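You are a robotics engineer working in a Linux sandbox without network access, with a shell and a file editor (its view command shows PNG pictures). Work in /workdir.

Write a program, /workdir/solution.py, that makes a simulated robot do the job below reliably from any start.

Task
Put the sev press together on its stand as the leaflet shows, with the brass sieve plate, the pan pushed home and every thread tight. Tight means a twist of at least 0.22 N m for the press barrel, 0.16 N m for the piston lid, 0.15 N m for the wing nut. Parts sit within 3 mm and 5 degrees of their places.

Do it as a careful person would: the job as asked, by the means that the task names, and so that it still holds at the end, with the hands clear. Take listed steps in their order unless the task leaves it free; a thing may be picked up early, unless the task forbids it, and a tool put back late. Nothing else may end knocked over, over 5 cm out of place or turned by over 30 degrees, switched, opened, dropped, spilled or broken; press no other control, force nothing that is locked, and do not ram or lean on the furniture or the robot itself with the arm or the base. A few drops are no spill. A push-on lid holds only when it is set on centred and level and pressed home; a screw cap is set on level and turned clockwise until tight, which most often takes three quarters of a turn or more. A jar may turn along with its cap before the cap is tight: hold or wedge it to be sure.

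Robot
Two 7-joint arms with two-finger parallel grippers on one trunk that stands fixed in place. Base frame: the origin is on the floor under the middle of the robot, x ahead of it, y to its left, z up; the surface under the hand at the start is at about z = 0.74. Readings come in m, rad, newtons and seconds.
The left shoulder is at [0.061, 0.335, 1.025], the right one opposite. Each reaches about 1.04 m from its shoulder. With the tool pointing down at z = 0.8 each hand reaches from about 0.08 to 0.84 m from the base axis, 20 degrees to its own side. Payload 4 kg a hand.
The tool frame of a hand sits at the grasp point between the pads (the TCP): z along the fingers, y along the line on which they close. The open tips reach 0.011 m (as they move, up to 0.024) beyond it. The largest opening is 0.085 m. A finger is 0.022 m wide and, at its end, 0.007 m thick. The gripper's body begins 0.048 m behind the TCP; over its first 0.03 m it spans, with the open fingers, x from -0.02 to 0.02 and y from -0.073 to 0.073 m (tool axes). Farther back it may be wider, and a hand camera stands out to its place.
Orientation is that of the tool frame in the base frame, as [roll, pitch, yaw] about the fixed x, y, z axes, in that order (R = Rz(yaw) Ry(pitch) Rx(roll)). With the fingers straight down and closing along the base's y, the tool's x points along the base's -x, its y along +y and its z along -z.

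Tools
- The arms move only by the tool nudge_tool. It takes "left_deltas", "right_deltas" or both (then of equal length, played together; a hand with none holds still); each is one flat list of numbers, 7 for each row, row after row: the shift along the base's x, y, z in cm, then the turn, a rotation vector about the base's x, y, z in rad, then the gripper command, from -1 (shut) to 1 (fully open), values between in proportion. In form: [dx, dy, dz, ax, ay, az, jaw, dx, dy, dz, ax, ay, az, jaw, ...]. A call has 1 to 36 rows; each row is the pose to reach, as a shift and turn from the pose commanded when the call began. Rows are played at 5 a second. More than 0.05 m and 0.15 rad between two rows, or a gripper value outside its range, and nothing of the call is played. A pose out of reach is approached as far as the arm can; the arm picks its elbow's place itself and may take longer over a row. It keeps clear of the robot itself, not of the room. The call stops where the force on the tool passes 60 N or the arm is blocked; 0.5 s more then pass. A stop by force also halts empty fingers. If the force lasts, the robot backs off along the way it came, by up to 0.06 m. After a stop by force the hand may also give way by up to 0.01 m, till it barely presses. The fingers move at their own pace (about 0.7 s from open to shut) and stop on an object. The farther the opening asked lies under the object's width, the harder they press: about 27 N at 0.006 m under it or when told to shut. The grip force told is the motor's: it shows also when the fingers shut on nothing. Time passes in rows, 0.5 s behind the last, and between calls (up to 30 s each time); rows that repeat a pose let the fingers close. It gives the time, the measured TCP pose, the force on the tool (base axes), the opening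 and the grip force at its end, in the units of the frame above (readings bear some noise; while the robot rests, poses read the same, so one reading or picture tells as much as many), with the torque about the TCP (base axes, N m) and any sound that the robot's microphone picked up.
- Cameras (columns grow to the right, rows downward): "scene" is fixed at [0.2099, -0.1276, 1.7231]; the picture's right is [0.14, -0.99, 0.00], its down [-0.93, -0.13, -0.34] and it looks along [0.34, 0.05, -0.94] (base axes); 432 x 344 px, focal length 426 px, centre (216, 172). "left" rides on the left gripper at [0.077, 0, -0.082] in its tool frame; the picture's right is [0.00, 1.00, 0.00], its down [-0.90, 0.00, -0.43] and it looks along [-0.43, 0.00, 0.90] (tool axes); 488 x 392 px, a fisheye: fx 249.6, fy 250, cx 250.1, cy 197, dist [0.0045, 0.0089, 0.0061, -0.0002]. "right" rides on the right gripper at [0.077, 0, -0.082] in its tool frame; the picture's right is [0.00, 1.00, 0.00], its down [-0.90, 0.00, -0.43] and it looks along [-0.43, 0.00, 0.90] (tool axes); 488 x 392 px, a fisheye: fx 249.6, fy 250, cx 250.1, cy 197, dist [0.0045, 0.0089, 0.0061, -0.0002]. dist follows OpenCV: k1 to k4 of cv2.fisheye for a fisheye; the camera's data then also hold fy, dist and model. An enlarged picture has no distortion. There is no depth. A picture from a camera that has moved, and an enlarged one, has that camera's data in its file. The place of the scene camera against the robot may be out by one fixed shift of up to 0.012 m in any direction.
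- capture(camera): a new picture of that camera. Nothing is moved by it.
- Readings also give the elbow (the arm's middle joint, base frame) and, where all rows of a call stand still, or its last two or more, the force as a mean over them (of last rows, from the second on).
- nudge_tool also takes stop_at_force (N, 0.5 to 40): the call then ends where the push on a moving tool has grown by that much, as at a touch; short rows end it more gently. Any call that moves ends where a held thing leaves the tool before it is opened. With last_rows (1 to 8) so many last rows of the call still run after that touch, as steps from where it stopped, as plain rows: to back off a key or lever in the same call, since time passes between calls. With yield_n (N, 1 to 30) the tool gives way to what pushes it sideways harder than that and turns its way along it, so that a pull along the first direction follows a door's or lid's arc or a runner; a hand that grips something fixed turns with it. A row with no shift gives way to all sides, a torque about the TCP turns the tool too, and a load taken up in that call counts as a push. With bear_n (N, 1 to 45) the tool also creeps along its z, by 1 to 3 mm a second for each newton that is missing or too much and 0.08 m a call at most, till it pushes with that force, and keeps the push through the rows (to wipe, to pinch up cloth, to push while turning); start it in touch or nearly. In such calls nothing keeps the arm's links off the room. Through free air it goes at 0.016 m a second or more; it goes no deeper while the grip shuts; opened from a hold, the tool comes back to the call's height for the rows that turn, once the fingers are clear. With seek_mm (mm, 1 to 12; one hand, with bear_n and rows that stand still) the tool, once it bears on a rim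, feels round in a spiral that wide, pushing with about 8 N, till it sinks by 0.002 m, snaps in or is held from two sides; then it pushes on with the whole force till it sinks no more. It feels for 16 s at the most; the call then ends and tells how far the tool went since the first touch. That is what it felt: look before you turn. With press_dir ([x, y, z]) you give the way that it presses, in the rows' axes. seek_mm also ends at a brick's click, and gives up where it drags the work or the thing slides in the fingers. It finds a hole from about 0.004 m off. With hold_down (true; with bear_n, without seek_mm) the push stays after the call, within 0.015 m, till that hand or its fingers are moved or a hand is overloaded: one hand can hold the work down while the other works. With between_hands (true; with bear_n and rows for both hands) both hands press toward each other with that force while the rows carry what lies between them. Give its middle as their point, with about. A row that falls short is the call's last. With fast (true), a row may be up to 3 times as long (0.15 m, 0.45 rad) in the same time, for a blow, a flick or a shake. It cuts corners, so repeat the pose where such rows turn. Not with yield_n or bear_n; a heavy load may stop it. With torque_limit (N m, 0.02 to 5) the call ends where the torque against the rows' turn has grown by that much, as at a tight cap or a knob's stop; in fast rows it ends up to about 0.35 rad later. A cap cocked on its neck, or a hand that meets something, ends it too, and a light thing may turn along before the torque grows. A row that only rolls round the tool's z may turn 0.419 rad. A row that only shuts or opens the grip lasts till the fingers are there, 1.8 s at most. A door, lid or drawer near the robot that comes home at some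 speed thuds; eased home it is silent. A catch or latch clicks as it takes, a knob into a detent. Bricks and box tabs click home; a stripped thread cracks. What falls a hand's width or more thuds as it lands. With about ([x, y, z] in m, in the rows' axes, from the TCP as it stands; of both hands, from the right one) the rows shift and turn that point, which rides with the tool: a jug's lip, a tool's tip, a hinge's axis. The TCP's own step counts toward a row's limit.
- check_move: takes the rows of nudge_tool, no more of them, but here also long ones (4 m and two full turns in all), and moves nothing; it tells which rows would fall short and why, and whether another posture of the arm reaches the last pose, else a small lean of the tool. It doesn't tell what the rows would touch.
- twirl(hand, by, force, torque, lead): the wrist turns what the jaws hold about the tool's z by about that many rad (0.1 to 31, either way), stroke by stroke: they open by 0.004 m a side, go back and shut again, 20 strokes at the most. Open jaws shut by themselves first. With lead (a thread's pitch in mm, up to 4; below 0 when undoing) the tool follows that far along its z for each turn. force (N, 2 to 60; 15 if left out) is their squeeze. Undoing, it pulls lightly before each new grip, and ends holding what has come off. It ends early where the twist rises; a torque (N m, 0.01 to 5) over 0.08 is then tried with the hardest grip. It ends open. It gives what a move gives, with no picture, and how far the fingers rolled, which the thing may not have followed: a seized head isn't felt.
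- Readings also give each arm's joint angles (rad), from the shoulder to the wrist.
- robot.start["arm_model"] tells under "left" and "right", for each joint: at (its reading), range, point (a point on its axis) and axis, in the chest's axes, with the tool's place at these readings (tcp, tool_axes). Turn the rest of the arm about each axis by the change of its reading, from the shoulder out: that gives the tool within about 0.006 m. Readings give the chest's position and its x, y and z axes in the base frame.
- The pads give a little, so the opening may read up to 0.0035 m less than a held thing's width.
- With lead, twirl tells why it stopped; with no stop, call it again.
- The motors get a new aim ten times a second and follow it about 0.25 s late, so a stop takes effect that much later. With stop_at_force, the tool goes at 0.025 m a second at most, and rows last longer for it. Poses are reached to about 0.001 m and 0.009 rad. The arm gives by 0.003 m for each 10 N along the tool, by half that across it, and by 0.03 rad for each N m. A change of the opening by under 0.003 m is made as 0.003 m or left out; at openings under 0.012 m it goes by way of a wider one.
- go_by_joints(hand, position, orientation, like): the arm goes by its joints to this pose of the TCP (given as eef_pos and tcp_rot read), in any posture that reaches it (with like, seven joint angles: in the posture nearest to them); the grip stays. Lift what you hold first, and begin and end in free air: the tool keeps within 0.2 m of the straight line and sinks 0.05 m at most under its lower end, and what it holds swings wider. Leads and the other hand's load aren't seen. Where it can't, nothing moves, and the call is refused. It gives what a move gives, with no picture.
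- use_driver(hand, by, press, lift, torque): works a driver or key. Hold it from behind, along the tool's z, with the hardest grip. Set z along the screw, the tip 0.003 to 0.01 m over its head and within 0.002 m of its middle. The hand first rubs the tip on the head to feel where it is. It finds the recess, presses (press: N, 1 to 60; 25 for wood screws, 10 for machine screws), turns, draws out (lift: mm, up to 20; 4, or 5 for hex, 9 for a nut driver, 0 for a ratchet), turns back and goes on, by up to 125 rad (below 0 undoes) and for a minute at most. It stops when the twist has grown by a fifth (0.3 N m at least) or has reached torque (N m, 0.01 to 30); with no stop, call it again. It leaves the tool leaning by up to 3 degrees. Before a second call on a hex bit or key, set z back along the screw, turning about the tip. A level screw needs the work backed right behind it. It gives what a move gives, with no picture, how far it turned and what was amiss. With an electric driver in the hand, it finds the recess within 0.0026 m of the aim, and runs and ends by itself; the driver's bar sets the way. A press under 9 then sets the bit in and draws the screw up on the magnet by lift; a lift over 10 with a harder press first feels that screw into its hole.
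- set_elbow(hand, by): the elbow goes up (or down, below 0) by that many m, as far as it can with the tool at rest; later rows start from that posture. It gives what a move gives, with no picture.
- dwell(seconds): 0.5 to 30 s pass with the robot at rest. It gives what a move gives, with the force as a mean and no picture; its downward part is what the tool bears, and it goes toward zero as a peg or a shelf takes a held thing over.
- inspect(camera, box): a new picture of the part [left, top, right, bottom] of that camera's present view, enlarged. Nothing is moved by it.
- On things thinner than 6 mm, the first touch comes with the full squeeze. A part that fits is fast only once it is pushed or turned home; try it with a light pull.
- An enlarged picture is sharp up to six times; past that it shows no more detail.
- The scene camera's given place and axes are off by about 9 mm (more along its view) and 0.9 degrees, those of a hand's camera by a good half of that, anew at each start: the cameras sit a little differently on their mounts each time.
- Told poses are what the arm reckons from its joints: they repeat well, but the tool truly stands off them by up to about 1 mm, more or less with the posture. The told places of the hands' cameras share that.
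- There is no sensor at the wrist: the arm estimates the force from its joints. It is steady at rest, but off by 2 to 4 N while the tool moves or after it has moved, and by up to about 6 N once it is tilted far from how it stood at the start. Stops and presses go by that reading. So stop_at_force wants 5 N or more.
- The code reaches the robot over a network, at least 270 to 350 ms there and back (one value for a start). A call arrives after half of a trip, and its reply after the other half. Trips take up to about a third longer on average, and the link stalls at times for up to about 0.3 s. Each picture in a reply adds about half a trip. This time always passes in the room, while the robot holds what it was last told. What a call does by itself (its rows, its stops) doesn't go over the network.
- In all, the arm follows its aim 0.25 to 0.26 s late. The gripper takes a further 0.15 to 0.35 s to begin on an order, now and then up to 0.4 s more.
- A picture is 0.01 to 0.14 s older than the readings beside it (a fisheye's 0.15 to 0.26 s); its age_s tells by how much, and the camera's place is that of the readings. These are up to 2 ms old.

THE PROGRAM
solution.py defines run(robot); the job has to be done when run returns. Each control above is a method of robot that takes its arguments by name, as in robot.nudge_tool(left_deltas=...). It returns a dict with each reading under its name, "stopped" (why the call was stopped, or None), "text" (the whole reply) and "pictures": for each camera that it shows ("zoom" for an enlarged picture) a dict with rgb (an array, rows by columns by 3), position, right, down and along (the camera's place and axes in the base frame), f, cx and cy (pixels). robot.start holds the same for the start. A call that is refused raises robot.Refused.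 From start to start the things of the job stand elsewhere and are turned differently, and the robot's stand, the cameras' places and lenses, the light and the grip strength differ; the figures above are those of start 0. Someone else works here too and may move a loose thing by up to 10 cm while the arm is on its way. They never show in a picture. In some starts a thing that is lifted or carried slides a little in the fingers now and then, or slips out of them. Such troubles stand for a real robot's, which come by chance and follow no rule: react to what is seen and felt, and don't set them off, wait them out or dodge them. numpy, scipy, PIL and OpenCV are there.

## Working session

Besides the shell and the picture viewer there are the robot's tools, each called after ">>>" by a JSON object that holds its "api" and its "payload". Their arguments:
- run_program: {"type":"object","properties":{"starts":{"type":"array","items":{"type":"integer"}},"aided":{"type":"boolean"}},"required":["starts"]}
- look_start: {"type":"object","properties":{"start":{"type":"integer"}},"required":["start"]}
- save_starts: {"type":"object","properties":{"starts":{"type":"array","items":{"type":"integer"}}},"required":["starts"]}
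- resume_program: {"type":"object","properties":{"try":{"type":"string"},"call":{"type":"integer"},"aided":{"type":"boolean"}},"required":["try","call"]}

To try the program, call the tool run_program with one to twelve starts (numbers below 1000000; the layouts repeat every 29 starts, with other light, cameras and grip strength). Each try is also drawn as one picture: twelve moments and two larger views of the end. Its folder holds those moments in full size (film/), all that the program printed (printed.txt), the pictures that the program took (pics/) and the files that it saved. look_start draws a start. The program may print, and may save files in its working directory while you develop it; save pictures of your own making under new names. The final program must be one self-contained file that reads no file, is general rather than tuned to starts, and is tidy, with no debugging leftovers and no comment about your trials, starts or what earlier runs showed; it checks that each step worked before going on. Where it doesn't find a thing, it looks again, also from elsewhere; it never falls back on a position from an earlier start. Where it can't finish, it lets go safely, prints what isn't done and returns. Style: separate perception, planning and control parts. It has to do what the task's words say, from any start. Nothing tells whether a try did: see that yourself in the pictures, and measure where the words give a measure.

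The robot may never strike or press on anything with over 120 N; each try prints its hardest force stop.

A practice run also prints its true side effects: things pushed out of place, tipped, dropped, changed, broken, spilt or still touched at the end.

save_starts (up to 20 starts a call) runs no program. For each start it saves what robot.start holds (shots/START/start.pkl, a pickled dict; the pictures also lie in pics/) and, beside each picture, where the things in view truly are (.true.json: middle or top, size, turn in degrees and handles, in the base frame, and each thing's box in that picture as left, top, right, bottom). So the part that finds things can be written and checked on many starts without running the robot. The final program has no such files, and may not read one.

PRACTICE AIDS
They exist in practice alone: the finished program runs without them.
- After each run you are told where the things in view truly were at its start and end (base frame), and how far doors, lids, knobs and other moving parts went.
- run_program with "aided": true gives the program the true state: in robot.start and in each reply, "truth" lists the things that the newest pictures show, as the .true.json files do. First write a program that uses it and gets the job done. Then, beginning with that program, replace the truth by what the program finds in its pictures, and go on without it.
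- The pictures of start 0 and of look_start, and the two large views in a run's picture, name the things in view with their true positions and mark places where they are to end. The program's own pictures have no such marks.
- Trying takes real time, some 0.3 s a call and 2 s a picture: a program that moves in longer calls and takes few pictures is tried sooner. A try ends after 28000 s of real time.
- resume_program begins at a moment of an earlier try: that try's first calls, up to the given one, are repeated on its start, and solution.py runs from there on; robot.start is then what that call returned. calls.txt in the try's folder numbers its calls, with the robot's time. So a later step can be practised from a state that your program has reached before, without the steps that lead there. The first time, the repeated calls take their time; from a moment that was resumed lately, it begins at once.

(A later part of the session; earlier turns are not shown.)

>>> {"api": "run_program", "payload": {"starts": [0,9,13,24], "aided": true}}

```text
start 0: the program ran to its end; ended at 1698 s after 547 calls; force stops 0; side effects: none; picture: runs/028_start0/film.png
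truly, at the start (base frame, m): press stand middle [0.583, -0.035, 0.777], turned -85.0 degrees; catch pan middle [0.666, 0.234, 0.771], turned -95.0 degrees; lugged cup middle [0.514, 0.175, 0.762], turned -169.0 degrees; brass sieve plate middle [0.603, 0.124, 0.759], turned -95.0 degrees; crank middle [0.507, -0.415, 0.759], turned -22.0 degrees; press barrel middle [0.593, -0.174, 0.775], turned 136.0 degrees; piston lid middle [0.672, -0.327, 0.779], turned -161.0 degrees; wing nut middle [0.605, -0.317, 0.757], turned -98.0 degrees; barrel board middle [0.602, -0.274, 0.748], turned -87.0 degrees; cup and plate board middle [0.619, 0.183, 0.749], turned -95.0 degrees; steel slot plate middle [0.678, 0.118, 0.759], turned -95.0 degrees
truly, at the end (base frame, m): press stand middle [0.583, -0.035, 0.777], turned -85.0 degrees; catch pan middle [0.6, -0.034, 0.769], turned -85.0 degrees; lugged cup middle [0.611, -0.034, 0.808], turned -85.0 degrees; crank middle [0.401, 0.0, 0.759], turned 129.0 degrees; press barrel middle [0.611, -0.034, 0.844], turned 175.0 degrees; piston lid middle [0.611, -0.034, 0.904], turned -157.0 degrees; wing nut middle [0.605, -0.315, 0.757], turned -98.0 degrees; barrel board middle [0.602, -0.274, 0.748], turned -87.0 degrees; cup and plate board middle [0.619, 0.183, 0.749], turned -95.0 degrees
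Trouble: the right arm fell short.
Looking for the barrel.
Trouble: there is no clear way for the right arm.
Trouble: there is no clear way for the right arm.
Trouble: there is no clear way for the right arm.
Trouble: the right arm fell short.
Trouble: the right arm was stopped: stopped in row 4 (right hand): the held thing left the tool; the commanded pose is now the measured one.
Looking for the crank.
Trouble: the crank does not sit on its seat.
Trouble: the crank does not sit on its seat.
Trouble: the crank does not sit on its seat.
Trouble: the crank does not sit on its seat.
Trouble: the crank does not go onto its seat.
missing ['crank', 'wing nut']

start 9: the program ran to its end; ended at 629 s after 222 calls; force stops 0; side effects: none; picture: runs/028_start9/film.png
truly, at the start (base frame, m): press stand middle [0.683, -0.105, 0.777], turned -84.0 degrees; catch pan middle [0.705, 0.163, 0.771], turned -96.0 degrees; lugged cup middle [0.56, 0.144, 0.762], turned 73.0 degrees; brass sieve plate middle [0.64, 0.054, 0.759], turned -96.0 degrees; crank middle [0.522, -0.286, 0.759], turned -108.0 degrees; press barrel middle [0.704, -0.255, 0.775], turned 130.0 degrees; piston lid middle [0.769, -0.387, 0.779], turned 50.0 degrees; wing nut middle [0.655, -0.483, 0.747], turned 169.0 degrees; barrel board middle [0.656, -0.33, 0.748], turned -90.0 degrees; cup and plate board middle [0.656, 0.113, 0.749], turned -96.0 degrees; steel slot plate middle [0.714, 0.046, 0.759], turned -96.0 degrees
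truly, at the end (base frame, m): press stand middle [0.652, -0.107, 0.777], turned -84.0 degrees; catch pan middle [0.669, -0.105, 0.769], turned -84.0 degrees; lugged cup middle [0.56, 0.144, 0.762], turned 73.0 degrees; brass sieve plate middle [0.64, 0.054, 0.759], turned -96.0 degrees; crank middle [0.522, -0.286, 0.759], turned -108.0 degrees; press barrel middle [0.704, -0.255, 0.775], turned 130.0 degrees; piston lid middle [0.769, -0.387, 0.779], turned 50.0 degrees; wing nut middle [0.655, -0.483, 0.747], turned 169.0 degrees; barrel board middle [0.656, -0.33, 0.748], turned -90.0 degrees
Trouble: the pan is not home.
Trouble: the pan is not home.
Trouble: the pan is not home.
Trouble: the pan is not home.
Trouble: the pan is not home.
Trouble: the pan is not home.
missing ['pan', 'cup', 'sieve plate', 'barrel', 'lid', 'crank', 'wing nut']

start 13: the program did not end by itself; ended at 219 s after 85 calls; force stops 0; side effects: none; picture: runs/028_start13/film.png
truly, at the start (base frame, m): press stand middle [0.625, 0.042, 0.777], turned -113.0 degrees; catch pan middle [0.679, 0.331, 0.771], turned -151.0 degrees; lugged cup middle [0.555, 0.331, 0.762], turned -34.0 degrees; brass sieve plate middle [0.605, 0.215, 0.759], turned -87.0 degrees; crank middle [0.572, -0.298, 0.759], turned -3.0 degrees; press barrel middle [0.651, -0.13, 0.787], turned -90.0 degrees; piston lid middle [0.674, -0.218, 0.779], turned -177.0 degrees; wing nut middle [0.473, -0.139, 0.747], turned 151.0 degrees; cup and plate board middle [0.612, 0.276, 0.749], turned -87.0 degrees; barrel board middle [0.606, -0.18, 0.748], turned -90.0 degrees; steel slot plate middle [0.68, 0.219, 0.759], turned -87.0 degrees
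truly, at the end (base frame, m): press stand middle [0.625, 0.042, 0.777], turned -113.0 degrees; catch pan middle [0.679, 0.331, 0.771], turned -151.0 degrees; lugged cup middle [0.555, 0.331, 0.762], turned -34.0 degrees; brass sieve plate middle [0.605, 0.215, 0.759], turned -87.0 degrees; crank middle [0.572, -0.298, 0.759], turned -3.0 degrees; press barrel middle [0.651, -0.13, 0.787], turned -90.0 degrees; piston lid middle [0.674, -0.218, 0.779], turned -177.0 degrees; wing nut middle [0.473, -0.139, 0.747], turned 151.0 degrees; barrel board middle [0.606, -0.18, 0.748], turned -90.0 degrees; cup and plate board middle [0.612, 0.276, 0.749], turned -87.0 degrees; steel slot plate middle [0.68, 0.219, 0.759], turned -87.0 degrees; press leaflet middle [0.871, -0.048, 0.873], turned -82.0 degrees

start 24: the program did not end by itself; ended at 174 s after 70 calls; force stops 0; side effects: none; picture: runs/028_start24/film.png
truly, at the start (base frame, m): press stand middle [0.652, 0.081, 0.777], turned -97.0 degrees; catch pan middle [0.709, 0.375, 0.771], turned -90.0 degrees; lugged cup middle [0.57, 0.235, 0.762], turned -80.0 degrees; brass sieve plate middle [0.656, 0.26, 0.759], turned -90.0 degrees; crank middle [0.533, -0.215, 0.764], turned 137.0 degrees; press barrel middle [0.695, -0.107, 0.775], turned 78.0 degrees; piston lid middle [0.681, -0.221, 0.779], turned -31.0 degrees; wing nut middle [0.575, -0.16, 0.757], turned -31.0 degrees; barrel board middle [0.656, -0.14, 0.748], turned -86.0 degrees
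truly, at the end (base frame, m): press stand middle [0.652, 0.081, 0.777], turned -97.0 degrees; catch pan middle [0.709, 0.375, 0.771], turned -90.0 degrees; lugged cup middle [0.57, 0.235, 0.762], turned -80.0 degrees; brass sieve plate middle [0.656, 0.26, 0.759], turned -90.0 degrees; crank middle [0.533, -0.215, 0.764], turned 137.0 degrees; press barrel middle [0.695, -0.107, 0.775], turned 78.0 degrees; piston lid middle [0.681, -0.221, 0.779], turned -31.0 degrees; wing nut middle [0.575, -0.16, 0.757], turned -31.0 degrees; barrel board middle [0.656, -0.14, 0.748], turned -86.0 degrees; press leaflet middle [0.935, 0.128, 0.873], turned -97.0 degrees; steel slot plate middle [0.731, 0.26, 0.759], turned -90.0 degrees; cup and plate board middle [0.666, 0.32, 0.749], turned -90.0 degrees
```

```bash
cd /workdir && ls && ls runs/028* && wc -l src/*.py && cat x/dev.py
```

```text
__pycache__
build.py
cal0.pkl
data
dev.py
lib.py
lst.py
lst2.py
m1.py
m2.py
m3.py
m4.py
measure.py
mm.py
mont.py
o1.txt
o2.txt
off.py
pics
runs
shots
solution.py
src
start0
t1.py
t2.py
t3.py
t4.py
t5.py
t6.py
truth.py
v
x
runs/028_start0:
114.pkl
130.pkl
148.pkl
152.pkl
171.pkl
177.pkl
182.pkl
201.pkl
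206.pkl
211.pkl
218.pkl
258.pkl
274.pkl
316.pkl
333.pkl
355.pkl
402.pkl
406.pkl
429.pkl
433.pkl
467.pkl
471.pkl
494.pkl
498.pkl
536.pkl
86.pkl
calls.txt
film
film.png
log.txt
pics
printed.txt
solution.py
v101_hover0.jpg
v106_base0.jpg
v106_inhand0.jpg
v118_examine0.jpg
v118_examine1.jpg
v130_examine0.jpg
v130_examine1.jpg
v134_examine0.jpg
v134_examine1.jpg
v139_hover0.jpg
v144_base0.jpg
v144_inhand0.jpg
v152_examine0.jpg
v152_examine1.jpg
v156_examine0.jpg
v156_examine1.jpg
v162_hover0.jpg
v167_base0.jpg
v167_inhand0.jpg
v181_examine0.jpg
v181_examine1.jpg
v185_examine0.jpg
v200_examine0.jpg
v200_examine1.jpg
v206_examine0.jpg
v206_examine1.jpg
v211_examine0.jpg
v211_examine1.jpg
v216_examine0.jpg
v216_examine1.jpg
v224_examine0.jpg
v224_examine1.jpg
v230_hover0.jpg
v236_inhand0.jpg
v244_examine0.jpg
v244_examine1.jpg
v249_hover0.jpg
v254_base0.jpg
v254_inhand0.jpg
v262_examine0.jpg
v262_examine1.jpg
v274_examine0.jpg
v274_examine1.jpg
v279_examine0.jpg
v279_examine1.jpg
v286_hover0.jpg
v292_inhand0.jpg
v302_examine0.jpg
v302_examine1.jpg
v307_hover0.jpg
v312_base0.jpg
v312_inhand0.jpg
v320_examine0.jpg
v320_examine1.jpg
v333_examine0.jpg
v333_examine1.jpg
v337_square0.jpg
v337_square1.jpg
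v341_examine0.jpg
v341_examine1.jpg
v349_examine0.jpg
v349_examine1.jpg
v351_hover0.jpg
v360_square0.jpg
v360_square1.jpg
v362_examine0.jpg
v377_examine0.jpg
v377_examine1.jpg
v382_hover0.jpg
v387_base0.jpg
v387_inhand0.jpg
v392_base0.jpg
v392_inhand0.jpg
v397_base0.jpg
v397_inhand0.jpg
v406_examine0.jpg
v406_examine1.jpg
v411_square0.jpg
v411_square1.jpg
v415_examine0.jpg
v415_examine1.jpg
v420_hover0.jpg
v425_base0.jpg
v425_inhand0.jpg
v433_examine0.jpg
v433_examine1.jpg
v438_square0.jpg
v438_square1.jpg
v442_examine0.jpg
v442_examine1.jpg
v447_hover0.jpg
v452_base0.jpg
v452_inhand0.jpg
v457_base0.jpg
v457_inhand0.jpg
v462_base0.jpg
v462_inhand0.jpg
v471_examine0.jpg
v471_examine1.jpg
v476_square0.jpg
v476_square1.jpg
v480_examine0.jpg
v480_examine1.jpg
v485_hover0.jpg
v490_base0.jpg
v490_inhand0.jpg
v498_examine0.jpg
v498_examine1.jpg
v503_square0.jpg
v503_square1.jpg
v507_examine0.jpg
v507_examine1.jpg
v512_hover0.jpg
v517_base0.jpg
v517_inhand0.jpg
v522_base0.jpg
v522_inhand0.jpg
v527_base0.jpg
v527_inhand0.jpg
v532_base0.jpg
v532_inhand0.jpg
v542_inhand0.jpg
v55_examine0.jpg
v55_examine1.jpg
v59_examine0.jpg
v59_examine1.jpg
v63_examine0.jpg
v63_examine1.jpg
v67_examine0.jpg
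v67_examine1.jpg
v71_examine0.jpg
v71_examine1.jpg
v78_examine0.jpg
v78_examine1.jpg
v82_examine0.jpg
v82_examine1.jpg
v86_examine0.jpg
v86_examine1.jpg
v92_examine0.jpg
v92_examine1.jpg

runs/028_start13:
calls.txt
film
film.png
log.txt
pics
printed.txt
solution.py
v55_examine0.jpg
v55_examine1.jpg
v59_examine0.jpg
v59_examine1.jpg
v63_examine0.jpg
v63_examine1.jpg
v68_examine0.jpg
v68_examine1.jpg
v74_examine0.jpg
v74_examine1.jpg
v79_examine0.jpg
v79_examine1.jpg

runs/028_start24:
calls.txt
film
film.png
log.txt
pics
printed.txt
solution.py
v55_examine0.jpg
v55_examine1.jpg
v60_examine0.jpg
v60_examine1.jpg
v64_examine0.jpg
v64_examine1.jpg
v68_examine0.jpg
v68_examine1.jpg

runs/028_start9:
125.pkl
141.pkl
157.pkl
173.pkl
188.pkl
203.pkl
220.pkl
88.pkl
calls.txt
film
film.png
log.txt
pics
printed.txt
solution.py
v101_examine0.jpg
v101_examine1.jpg
v106_examine0.jpg
v106_examine1.jpg
v112_hover0.jpg
v117_base0.jpg
v117_inhand0.jpg
v129_examine0.jpg
v129_examine1.jpg
v141_examine0.jpg
v141_examine1.jpg
v147_examine0.jpg
v147_examine1.jpg
v157_examine0.jpg
v157_examine1.jpg
v162_examine0.jpg
v162_examine1.jpg
v173_examine0.jpg
v173_examine1.jpg
v178_examine0.jpg
v178_examine1.jpg
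v188_examine0.jpg
v188_examine1.jpg
v193_examine0.jpg
v193_examine1.jpg
v203_examine0.jpg
v203_examine1.jpg
v210_examine0.jpg
v210_examine1.jpg
v220_examine0.jpg
v220_examine1.jpg
v53_examine0.jpg
v53_examine1.jpg
v57_examine0.jpg
v57_examine1.jpg
v61_examine0.jpg
v61_examine1.jpg
v65_examine0.jpg
v65_examine1.jpg
v69_examine0.jpg
v69_examine1.jpg
v74_examine0.jpg
v74_examine1.jpg
v78_examine0.jpg
v78_examine1.jpg
v82_examine0.jpg
v82_examine1.jpg
v88_examine0.jpg
v88_examine1.jpg
   266 src/a_geometry.py
   175 src/a_things.py
   479 src/b_view.py
   152 src/c_reach.py
   359 src/c_tasks.py
   139 src/d_arm.py
   196 src/e_bench.py
   372 src/f_job.py
  2138 total
import pickle,sys,time,os,traceback,builtins
np.set_printoptions(suppress=True,precision=4,linewidth=200)
LOG=open('log.txt','a',buffering=1)
def print(*a,**k):
    builtins.print(*a,**k); builtins.print('>>',*a,file=LOG)
NAMES={'stand':'press stand','large board':'cup and plate board','small board':'barrel board','leaflet':'press leaflet','pan':'catch pan','cup':'lugged cup','sieve plate':'brass sieve plate','slot plate':'steel slot plate','barrel':'press barrel','lid':'piston lid','crank':'crank','wing nut':'wing nut'}
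class Spy:
    job=None
    def __init__(s,robot): s.robot=robot; s.start=robot.start; s.n=0; s.Refused=robot.Refused; s.truth={t['name']:t for t in robot.start.get('truth') or []}; dbg.spy=s; s.busy=set()
    def __getattr__(s,n):
        f=getattr(s.robot,n)
        if not callable(f): return f
        def g(**k):
            try: r=f(**k)
            finally: s.n+=1
            s.last=r
            if s.job:
                for a in s.job.arms:
                    if a.held: s.busy.add(NAMES[a.held.name])
            for t in r.get('truth') or []:
                o=s.truth.get(t['name']); s.truth[t['name']]=t
                if o and t['name'] not in s.busy and np.linalg.norm(np.subtract(o['centre'],t['centre']))>.006: dbg('MOVED',t['name'],np.subtract(t['centre'],o['centre']),'yaw',o['yaw'],t['yaw'],'tilt',o['tilt'],t['tilt'])
                s.busy.discard(t['name'])
            return r
        return g
def save(job,name,**extra):
    spy=job.arms[0].robot
    st=dict(n=spy.n,active=job.arms.index(job.active),things={k:(t.pose,t.fitted) for k,t in job.things.items()},extra=extra,
        arms=[dict(cam=vars(a.camera),jaw=a.jaw,held=a.held and a.held.name,in_hand=a.in_hand,grasp=a.grasp and vars(a.grasp),reply={k:v for k,v in a.reply.items() if k not in('pictures','truth')}) for a in job.arms],
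        start={k:v for k,v in spy.first.items() if k!='truth'})
    pickle.dump(st,open(f'{spy.n}.pkl','wb')); dbg('==',name,f'cpu {time.process_time():.0f}',f"clock {job.active.reply.get('clock')}")
def load(robot,path):
    st=pickle.load(open(path,'rb')); spy=Spy(robot); spy.start=spy.first=st['start']; spy.n=st['n']; job=spy.job=Job(spy)
    for k,(p,f) in st['things'].items(): job.things[k].pose,job.things[k].fitted=p,f
    for a,d in zip(job.arms,st['arms']):
        vars(a.camera).update(d['cam']); a.jaw=d['jaw']; a.held=d['held'] and job.things[d['held']]; a.in_hand=d['in_hand']; a.reply=d['reply']; a.grasp=d.get('grasp') and Grasp(**d['grasp'])
    job.active=job.arms[st['active']]
    r=spy.dwell(seconds=.5)
    for a in job.arms: a.reply=r
    return job,st['extra']
def fresh(robot):
    spy=Spy(robot); spy.first=robot.start; spy.job=Job(spy); return spy.job
def draw(view,items,name,sc=1.5):
    im=cv2.resize(view.raw,None,fx=sc,fy=sc,interpolation=cv2.INTER_CUBIC)
    for k,(shape,pose) in enumerate(items[:1]):
        e=shape.seen_from(apply(inverse(pose),view.eye))
        e=e.take(view.sees(apply(pose,e.points),items[:k]+items[k+1:]))
        for u,o,c in zip((view.project(apply(pose,e.points))+0.5)*sc-0.5,e.outline,e.contour):
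            cv2.circle(im,(int(u[0]*16),int(u[1]*16)),12,(255,0,255) if o else (0,200,255) if c else (255,60,0),-1,cv2.LINE_AA,4)
    cv2.imwrite(name+'.jpg',im[...,::-1])
def dbg(*a,views=(),items=()):
    out=[]; first=None; spy=dbg.spy; th=spy.job and next((spy.job.things[x] for x in a if isinstance(x,str) and x in spy.job.things),None)
    c=th.shape.centre if th else np.zeros(3)
    for x in a:
        if isinstance(x,np.ndarray) and x.shape==(4,4):
            if first is None:
                first=x; out.append(f'at{(apply(x,c)*1e3).round().astype(int)} tilt{np.degrees(angle_between(x[:3,2],Z)):.0f} yaw{np.degrees(heading(x[:,0])):.0f}')
                t=th and spy.truth.get(NAMES[th.name])
                if t: out.append(f"err{((apply(x,c)-t['centre'])*1e3).round().astype(int)} T{t['tilt']},{t['yaw']:.0f}")
            else: out.append(f'd{((apply(first,c)-apply(x,c))*1e3).round(1)} {np.degrees(th.turn_between(first,x) if th else 0):.1f}deg')
        elif isinstance(x,np.ndarray): out.append(str((x*1e3).round(1) if np.abs(x).max()<.15 else x.round(2)))
        elif isinstance(x,Move):
            lean=lambda p:np.degrees(angle_between((p@x.grasp.tool)[:3,2],-Z)); out.append(f'{x.arm.side} c{x.cost:.1f} lean {lean(x.source):.0f}>{lean(x.way[0]):.0f} w{x.grasp.width*1e3:.0f} o{x.opening*1e3:.0f}')
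        elif isinstance(x,(float,np.floating)): out.append(f'{x*1e3:.1f}mm' if abs(x)<.09 else f'{x:.2f}')
        elif x is not None: out.append(str(x)[:300 if a[0]=='seek' else 90])
    builtins.print(spy.n,*out,file=LOG)
    for k,v in enumerate(views): draw(v,list(items),f'v{spy.n}_{a[0].replace(" ","")}{k}')
dbg.save=save
def say(arm,tag=''):
    print(tag,'pos',(arm.pose[:3,3]*1e3).round(1),'F',arm.reading('contact_force'),'T',arm.reading('ft_torque'),'open',arm.opening,'|',arm.reply['stopped'])
def run(robot):
    print('missing',fresh(robot).work())
```

```bash
cd /workdir && cat src/a_geometry.py src/a_things.py
```

```text
"""Assembles the sev press: pan, cup, sieve plate, barrel, lid, crank and wing nut on the stand.

The file has five parts: geometry (shapes of the things and the hand), perception (poses from
pictures), planning (reach, clearance, grasps), control (arm moves) and the job itself.
Poses are 4 x 4 matrices in the base frame. Shapes are written in mm; all else is in m.
"""
import functools
import itertools
from dataclasses import dataclass, field

import cv2
import numpy as np
from scipy.spatial.transform import Rotation

# ======================================================================================
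# Geometry
# ======================================================================================

MM = 0.001
X, Y, Z = np.eye(3)
TABLE = 0.74
WIDEST = 0.085
MOUNT = np.array([[0, -0.90254, -0.43061, 0.077], [1, 0, 0, 0], [0, -0.43061, 0.90254, -0.082], [0, 0, 0, 1]])
DOWN = np.diag([-1.0, 1.0, -1.0, 1.0])
BRASS, STEEL, GREEN, RED, WOOD, BLACK, PAPER = range(7)


def unit(v):
    v = np.asarray(v, float)
    return v / np.maximum(np.linalg.norm(v, axis=-1, keepdims=True), 1e-12)


def wrap(angle, period=2 * np.pi):
    return (angle + period / 2) % period - period / 2


def pose_of(rotation=None, position=(0, 0, 0)):
    pose = np.eye(4)
    if rotation is not None:
        pose[:3, :3] = rotation
    pose[:3, 3] = position
    return pose


def shift(x=0.0, y=0.0, z=0.0):
    return pose_of(position=(x, y, z))


def turn(rotvec, about=(0, 0, 0)):
    rotation = cv2.Rodrigues(np.asarray(rotvec, float))[0]
    return pose_of(rotation, np.asarray(about) - rotation @ about)


def inverse(pose):
    return pose_of(pose[:3, :3].T, -pose[:3, :3].T @ pose[:3, 3])


def apply(pose, points):
    return np.asarray(points) @ pose[:3, :3].T + pose[:3, 3]


def rotvec_between(start, end):
    """The turn, about base axes, that takes one pose's axes to the other's."""
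    return Rotation.from_matrix(end[:3, :3] @ start[:3, :3].T).as_rotvec()


def swing(a, b):
    """The shortest turn that takes direction a to direction b."""
    normal = np.cross(a, b)
    return unit(normal) * angle_between(a, b)


def angle_between(a, b):
    return float(np.arctan2(np.linalg.norm(np.cross(a, b)), np.dot(a, b)))


def heading(vector):
    return float(np.arctan2(vector[1], vector[0]))


def level(angle):
    return np.array([np.cos(angle), np.sin(angle), 0.0])


def circle(radius, centre=(0, 0), sides=None):
    angles = np.linspace(0, 2 * np.pi, sides or (36 if radius > 12 else 20), endpoint=False)
    return np.column_stack([np.cos(angles), np.sin(angles)]) * radius + centre


def rectangle(x, y, corner=0.0):
    centres = [(x[1] - corner, y[1] - corner), (x[0] + corner, y[1] - corner),
               (x[0] + corner, y[0] + corner), (x[1] - corner, y[0] + corner)]
    arc = np.linspace(0, np.pi / 2, 5) if corner else [0.0]
    return np.array([centre + corner * level(k * np.pi / 2 + a)[:2]
                     for k, centre in enumerate(centres) for a in arc])


class Prism:
    """A convex outline (counter-clockwise, mm) drawn out along z, with an optional hole."""

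    def __init__(self, outline, z, material, hole=None, rounding=0.4, frame=None):
        self.outline = np.asarray(outline, float) * MM
        self.hole = None if hole is None else np.asarray(hole, float) * MM
        self.z = np.asarray(z, float) * MM
        self.material = material
        self.rounding = rounding * MM
        self.frame = np.eye(4) if frame is None else frame
        caps = np.array([[0, 0, -1, -self.z[0]], [0, 0, 1, self.z[1]]])
        self.planes = self._placed(np.vstack([self._sides(self.outline), caps]))
        self.hole_planes = None if hole is None else self._placed(self._sides(self.hole))
        self.corners = apply(self.frame, [[*p, z] for z in self.z for p in self.outline])

    @staticmethod
    def _sides(outline):
        along = unit(np.roll(outline, -1, axis=0) - outline)
        normals = np.column_stack([along[:, 1], -along[:, 0], np.zeros(len(along))])
        return np.column_stack([normals, np.sum(normals[:, :2] * outline, axis=1)])

    def _placed(self, planes):
        normals = planes[:, :3] @ self.frame[:3, :3].T
        return np.column_stack([normals, planes[:, 3] + normals @ self.frame[:3, 3]])

    def distance(self, points):
        """A lower bound of each point's distance from the body; negative inside."""
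        gap = (points @ self.planes[:, :3].T - self.planes[:, 3]).max(axis=1)
        if self.hole is None:
            return gap
        inner = (points @ self.hole_planes[:, :3].T - self.hole_planes[:, 3]).max(axis=1)
        return np.maximum(gap, -inner)

    def entry(self, eye, rays):
        """How far each ray from the eye runs before it meets the body (inf for a miss)."""
        near, far = self._span(self.planes, eye, rays)
        if self.hole is not None:
            hole_near, hole_far = self._span(self.hole_planes, eye, rays)
            near = np.where((hole_near <= near) & (near < hole_far), hole_far, near)
        return np.where((near < far) & (far > 0), near, np.inf)

    @staticmethod
    def _span(planes, eye, rays):
        rate = rays @ planes[:, :3].T + 1e-12
        reach = (planes[:, 3] - planes[:, :3] @ eye) / rate
        return (np.where(rate < 0, reach, -np.inf).max(axis=1),
                np.where(rate > 0, reach, np.inf).min(axis=1))

    def edges(self, step):
        """Samples along all edges: point, tangent and the normals of the two faces."""
        rows = []
        heights = self.z[0] + self._spread(self.z[1] - self.z[0], step)
        for outline, sign in ((self.outline, 1), (self.hole, -1)):
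            if outline is None:
                continue
            normals = sign * self._sides(outline)[:, :3]
            legs = np.roll(outline, -1, axis=0) - outline
            ends = np.cumsum(np.linalg.norm(legs, axis=1))
            for run in self._spread(ends[-1], step):
                k = np.searchsorted(ends, run)
                along = unit(legs[k])
                point = outline[k] + legs[k] - (ends[k] - run) * along
                rows += [[*point, z, *along, 0, *normals[k], *cap]
                         for z, cap in zip(self.z, (-Z, Z))]
            if sign > 0:
                rows += [[*point, z, *Z, *normals[k], *normals[k - 1]]
                         for k, point in enumerate(outline) for z in heights]
        rows = np.array(rows).reshape(-1, 4, 3) @ self.frame[:3, :3].T
        rows[:, 0] += self.frame[:3, 3]
        return rows

    @staticmethod
    def _spread(length, step):
        count = int(length / step + 1.0137)
        return (np.arange(count) + 0.5) * length / count


def box(x, y, z, material, **options):
    return Prism(rectangle(sorted(x), sorted(y)), z, material, **options)


def tube(radius, z, material, bore=0.0, centre=(0, 0), **options):
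    hole = circle(bore, centre) if bore else None
    return Prism(circle(radius, centre), z, material, hole, **options)


@dataclass
class Edges:
    """Edge samples of a shape that one eye can see, in the shape's frame."""
    points: np.ndarray
    across: np.ndarray
    material: np.ndarray
    outline: np.ndarray
    contour: np.ndarray
    index: np.ndarray

    def take(self, chosen):
        return Edges(*(values[chosen] for values in vars(self).values()))


class Shape:
    """A rigid union of prisms."""

    def __init__(self, prisms, step=2.0):
        self.prisms = prisms
        self.step = step * MM
        samples, owners = [], []
        for k, prism in enumerate(prisms):
            rows = prism.edges(self.step)
            buried = np.zeros(len(rows), bool)
            for other in prisms[:k] + prisms[k + 1:]:
                for a, b in ((1, -1), (-1, 1)):
                    probe = rows[:, 0] + 0.15 * MM * (a * rows[:, 2] + b * rows[:, 3])
                    buried |= other.distance(probe) < 0
            samples.append(rows[~buried])
            owners += [k] * len(samples[-1])
        self.points, self.tangents, self.face_a, self.face_b = np.vstack(samples).transpose(1, 0, 2)
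        self.material = np.array([prism.material for prism in prisms])[owners]
        self.rounding = np.array([prism.rounding for prism in prisms])[owners, None]
        self.corners = np.vstack([prism.corners for prism in prisms])
        self.low, self.high = self.corners.min(axis=0), self.corners.max(axis=0)
        self.centre = (self.low + self.high) / 2
        self.radius = np.linalg.norm(self.corners - self.centre, axis=1).max()
        spaced = np.unique(np.round(self.points / (4 * MM)), axis=0, return_index=True)[1]
        self.probes = np.vstack([self.points[spaced], self.corners])

    def distance(self, points):
        return np.min([prism.distance(points) for prism in self.prisms], axis=0)

    def entry(self, eye, rays):
        return np.min([prism.entry(eye, rays) for prism in self.prisms], axis=0)

    def lowest(self, pose):
        return float((self.corners @ pose[2, :3]).min() + pose[2, 3])

    def seen_from(self, eye, every=1):
        """The edges that face the eye and that the shape itself does not hide."""
        rays = self.points - eye
        front_a = np.sum(rays * self.face_a, axis=1) < 0
        front_b = np.sum(rays * self.face_b, axis=1) < 0
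        bend = np.sum(self.face_a * self.face_b, axis=1)
        index = np.flatnonzero((front_a != front_b) | (front_a & front_b & (bend < 0.7)))[::every]
        contour = (front_a != front_b)[index]
        outward = self.face_a[index] + self.face_b[index]
        across = unit(np.cross(self.tangents[index], rays[index]))
        across *= np.where(np.sum(across * outward, axis=1) < 0, -1, 1)[:, None]
        bulge = np.where(contour[:, None], across, unit(outward))
        points = self.points[index] + self.rounding[index] * (bulge - outward / (1 + bend[index, None]))
        probes = self.points[index] + 0.25 * MM * bulge - eye
        depth = np.linalg.norm(probes, axis=1)
        hit = self.entry(eye, probes / depth[:, None])
        edges = Edges(points, across, self.material[index], contour & np.isinf(hit), contour, index)
        return edges.take(hit > depth - 0.3 * MM)


def gap_between(body, other, limit):
    """The distance between two (shape, pose) bodies, or limit if it is at least that."""
    relative = inverse(other[1]) @ body[1]
    apart = np.linalg.norm(apply(relative, body[0].centre) - other[0].centre)
    if apart > body[0].radius + other[0].radius + limit:
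        return limit
    for moved, fixed, pose in ((body[0], other[0], relative), (other[0], body[0], inverse(relative))):
        points = apply(pose, moved.probes)
        near = np.all((points > fixed.low - limit) & (points < fixed.high + limit), axis=1)
        if near.any():
            limit = min(limit, float(fixed.distance(points[near]).min()))
    return limit


def stand_shape():
    prisms = [box((-50, 105), (-70, 70), (3, 7.5), GREEN, rounding=1.2),
              tube(45, (55.7, 66), GREEN, bore=29.4, rounding=0.8),
              box((-48.8, -42.2), (-41.7, 41.7), (7.5, 28.5), GREEN, rounding=1.0)]
    for side in (1, -1):
        prisms += [box((-29.7, 29.7), (side * 42.2, side * 53.7), (7.5, 66), GREEN, rounding=1.2),
                   box((-22.3, 22.3), (side * 36, side * 44), (55.7, 66), GREEN, rounding=1.0)]
        prisms += [box((end * 6.7, end * 14.9), (side * 33, side * 50), (66, 74.1), GREEN, rounding=1.2)
                   for end in (1, -1)]
    return Shape(prisms, 3.0)


def pan_shape():
    inner = rectangle((-48.7, 48.7), (-39.2, 39.2), 7.2)
    return Shape([Prism(rectangle((-50, 50), (-40.5, 40.5), 8.5), (3, 18), STEEL, inner, rounding=0.3),
                  Prism(rectangle((-49, 49), (-39.5, 39.5), 7.5), (0, 3.2), STEEL, rounding=3.0),
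                  box((50, 53.4), (-13, 13), (6.4, 42), STEEL)], 2.5)


def cup_shape():
    lugs = [box((side * 27, side * 42.8), (-5.9, 5.9), (10, 17.9), BRASS, rounding=0.6) for side in (1, -1)]
    return Shape([tube(29.05, (7, 24), BRASS, bore=25.8, rounding=0.8),
                  tube(28.7, (0, 8), BRASS, bore=19)] + lugs)


def plate_shape(material):
    return Shape([tube(24.7, (0, 2.7), material, rounding=0.8)], 1.5)


def barrel_shape():
    return Shape([tube(25, (0, 75), BRASS, bore=22.5, rounding=0.8)])


def board_shape(half, fittings=()):
    return Shape([box((-half, half), (-half, half), (0, 10), WOOD, rounding=1.0), *fittings], 5.0)


def railed_board_shape():
    return board_shape(100, [box((-66, -54), (5, 85), (10, 17), WOOD), tube(2.8, (10, 17), WOOD, centre=(-60, -60))])


def leaflet_shape():
    lean = turn(Y * 0.47)
    return Shape([box((-2, 0), (-210, 210), (0, 297), PAPER, frame=lean)], 6.0)


def spindle_prisms():
    """The top of the lid's spindle: the collar, the square for the crank and the stud for the nut."""
    return [tube(9, (54.9, 58), STEEL),
            box((-3.9, 3.9), (-3.9, 3.9), (58, 67.4), STEEL, rounding=0.2),
            tube(2.6, (67.4, 79.5), STEEL, rounding=1.0)]


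def lid_shape():
    return Shape([tube(21, (0, 9), STEEL, rounding=1.5),
                  tube(29.7, (5.8, 21.5), BRASS, rounding=1.5),
                  tube(10.1, (21.5, 30.6), BRASS, rounding=0.8),
                  tube(6.1, (30.6, 54.9), STEEL), *spindle_prisms()], 1.5)


def crank_shape():
    hole = rectangle((-4.7, 4.7), (-4.7, 4.7))
    return Shape([box((-9.8, 9.8), (-9.8, 9.8), (0, 11), STEEL, hole=hole),
                  box((9, 69.8), (-6.5, 6.5), (0, 5.2), STEEL),
                  tube(8.7, (8, 38.3), RED, centre=(62, 0), rounding=4.0)], 1.5)


def nut_shape():
    wing = [(7, 2.4), (17, 8.4), (17.8, 20.8), (11.2, 20.8), (7, 12.4)]
    wings = [Prism(wing, (-2, 2), BRASS, frame=turn(Z * side) @ turn(X * np.pi / 2)) for side in (0, np.pi)]
    return Shape([tube(7.6, (0, 11.7), BRASS, bore=3.1, rounding=0.8)] + wings, 1.0)


@dataclass(eq=False)
class Thing:
    """A thing on the table. match is the agreement with pictures that a true pose reaches; folds
    counts its like turns about z (0: round); tilts are the turns from upright in which it can
    rest; lift is how high above the table it may rest; from a tilt of rock it rights itself."""
    name: str
    shape: Shape
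    colour: int
    match: float
    folds: int = 1
    tilts: tuple = ()
    lift: float = 0.02
    rock: float = 0.0
    pose: np.ndarray = None
    fitted: bool = False

    @property
    def body(self):
        return self.shape, self.pose

    @property
    def centre(self):
        return apply(self.pose, self.shape.centre)

    def rests(self):
        """Each way to rest on z = 0 over the origin, with the share of a turn after which it repeats."""
        rests = []
        for tilt in ((0, 0, 0), *self.tilts):
            pose = turn(np.radians(tilt)) @ shift(*-self.shape.centre)
            turns = 1 if abs(pose[2, 2]) < 0.999 else 1 / self.folds if self.folds else 0
            rests.append((shift(z=-self.shape.lowest(pose)) @ pose, turns))
        return rests

    def twins(self, pose):
        """The poses that the thing's symmetry makes the same as this one."""
        if not self.folds:
            pose = pose @ turn(Z * (heading(pose[2]) - np.pi / 2))
        count = self.folds or 24
        return np.array([pose @ turn(Z * 2 * np.pi * k / count) for k in range(count)])

    def turn_between(self, a, b):
        """The least turn between two poses, allowing for the thing's symmetry."""
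        tilt = swing(a[:3, 2], b[:3, 2])
        spin = heading((inverse(turn(tilt) @ a) @ b)[:3, 0])
        return np.hypot(np.linalg.norm(tilt), wrap(spin, 2 * np.pi / self.folds) if self.folds else 0)


def press_things():
    return [Thing("stand", stand_shape(), GREEN, 0.40, lift=0),
            Thing("large board", board_shape(110), WOOD, 0.40, 4, lift=0),
            Thing("small board", railed_board_shape(), WOOD, 0.40, 4, lift=0),
            Thing("leaflet", leaflet_shape(), PAPER, 0.35, lift=0),
            Thing("pan", pan_shape(), STEEL, 0.41),
            Thing("cup", cup_shape(), BRASS, 0.48, 2, ((180, 0, 0), (90, 0, 0))),
            Thing("sieve plate", plate_shape(BRASS), BRASS, 0.57, 0),
            Thing("slot plate", plate_shape(STEEL), STEEL, 0.60, 0),
            Thing("barrel", barrel_shape(), BRASS, 0.39, 0, ((90, 0, 0),)),
            Thing("crank", crank_shape(), RED, 0.39, 1, ((90, 0, 0), (-90, 0, 0))),
            Thing("lid", lid_shape(), BRASS, 0.37, 0, ((90, 0, 0), (115, 0, 0))),
            Thing("wing nut", nut_shape(), BRASS, 0.47, 2, ((90, 0, 0), (180, 0, 0)), rock=0.45)]


def tip_reach(opening):
    """How far the fingertips stand beyond the TCP; they swing forward as they close."""
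    return 0.0244 - 0.0572 + np.sqrt(0.0572 ** 2 - (opening / 2 - 0.0051) ** 2)


def pad_prisms(opening):
    half, tip = opening / 2 / MM, tip_reach(opening) / MM
    face = rectangle((-11, 11), (tip - 37.5, tip), 3.0)
    return [Prism(face, sorted((side * half, side * (half + 6.7))), BLACK, frame=turn(X * np.pi / 2), rounding=0.3)
            for side in (1, -1)]


@functools.lru_cache(maxsize=None)
def gripper_shapes(millimetres):
    half, tip = millimetres / 2, tip_reach(millimetres * MM) / MM
    fingers = pad_prisms(millimetres * MM) + [box((-20, 20), (-30, 30), (-85, -48), BLACK)]
    link = [(half + 1, tip - 39), (7, -62), (7, -85), (60 + half / 4, -92 + (42 - half) / 2.2),
            (61 + half / 4, -72 + (42 - half) / 2.2), (half + 33, tip - 38), (half + 14, tip - 36)]
    link = cv2.convexHull(np.float32(link))[:, 0]
    for side in (1, -1):
        fingers += [box((-7.5, 7.5), (side * (half + 6), side * (half + 14)), (tip - 40, tip - 6), BLACK),
                    Prism(link, (-19.5, 19.5), BLACK, frame=turn(Z * side * np.pi / 2) @ turn(X * np.pi / 2))]
    wrist = [Prism(circle(39, sides=12), (-140, -78), BLACK),
             Prism(circle(48, sides=12), (-330, -140), BLACK),
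             box((-60, -36), (-26, 26), (-132, -80), BLACK),
             box((36, 84), (-48, 48), (-172, -135), BLACK),
             box((-17, 17), (-17, 17), (-32, 0), BLACK, frame=shift(0.077, 0, -0.079) @ turn(-Y * 0.445))]
    return Shape(fingers, 6.0), Shape(fingers + wrist, 6.0)


def finger_shape(opening):
    """The part of the hand that its own camera sees."""
    return gripper_shapes(int(round(np.clip(opening, 0, WIDEST) / MM)))[0]


def hand_shape(opening):
    return gripper_shapes(int(round(np.clip(opening, 0, WIDEST) / MM)))[1]
```

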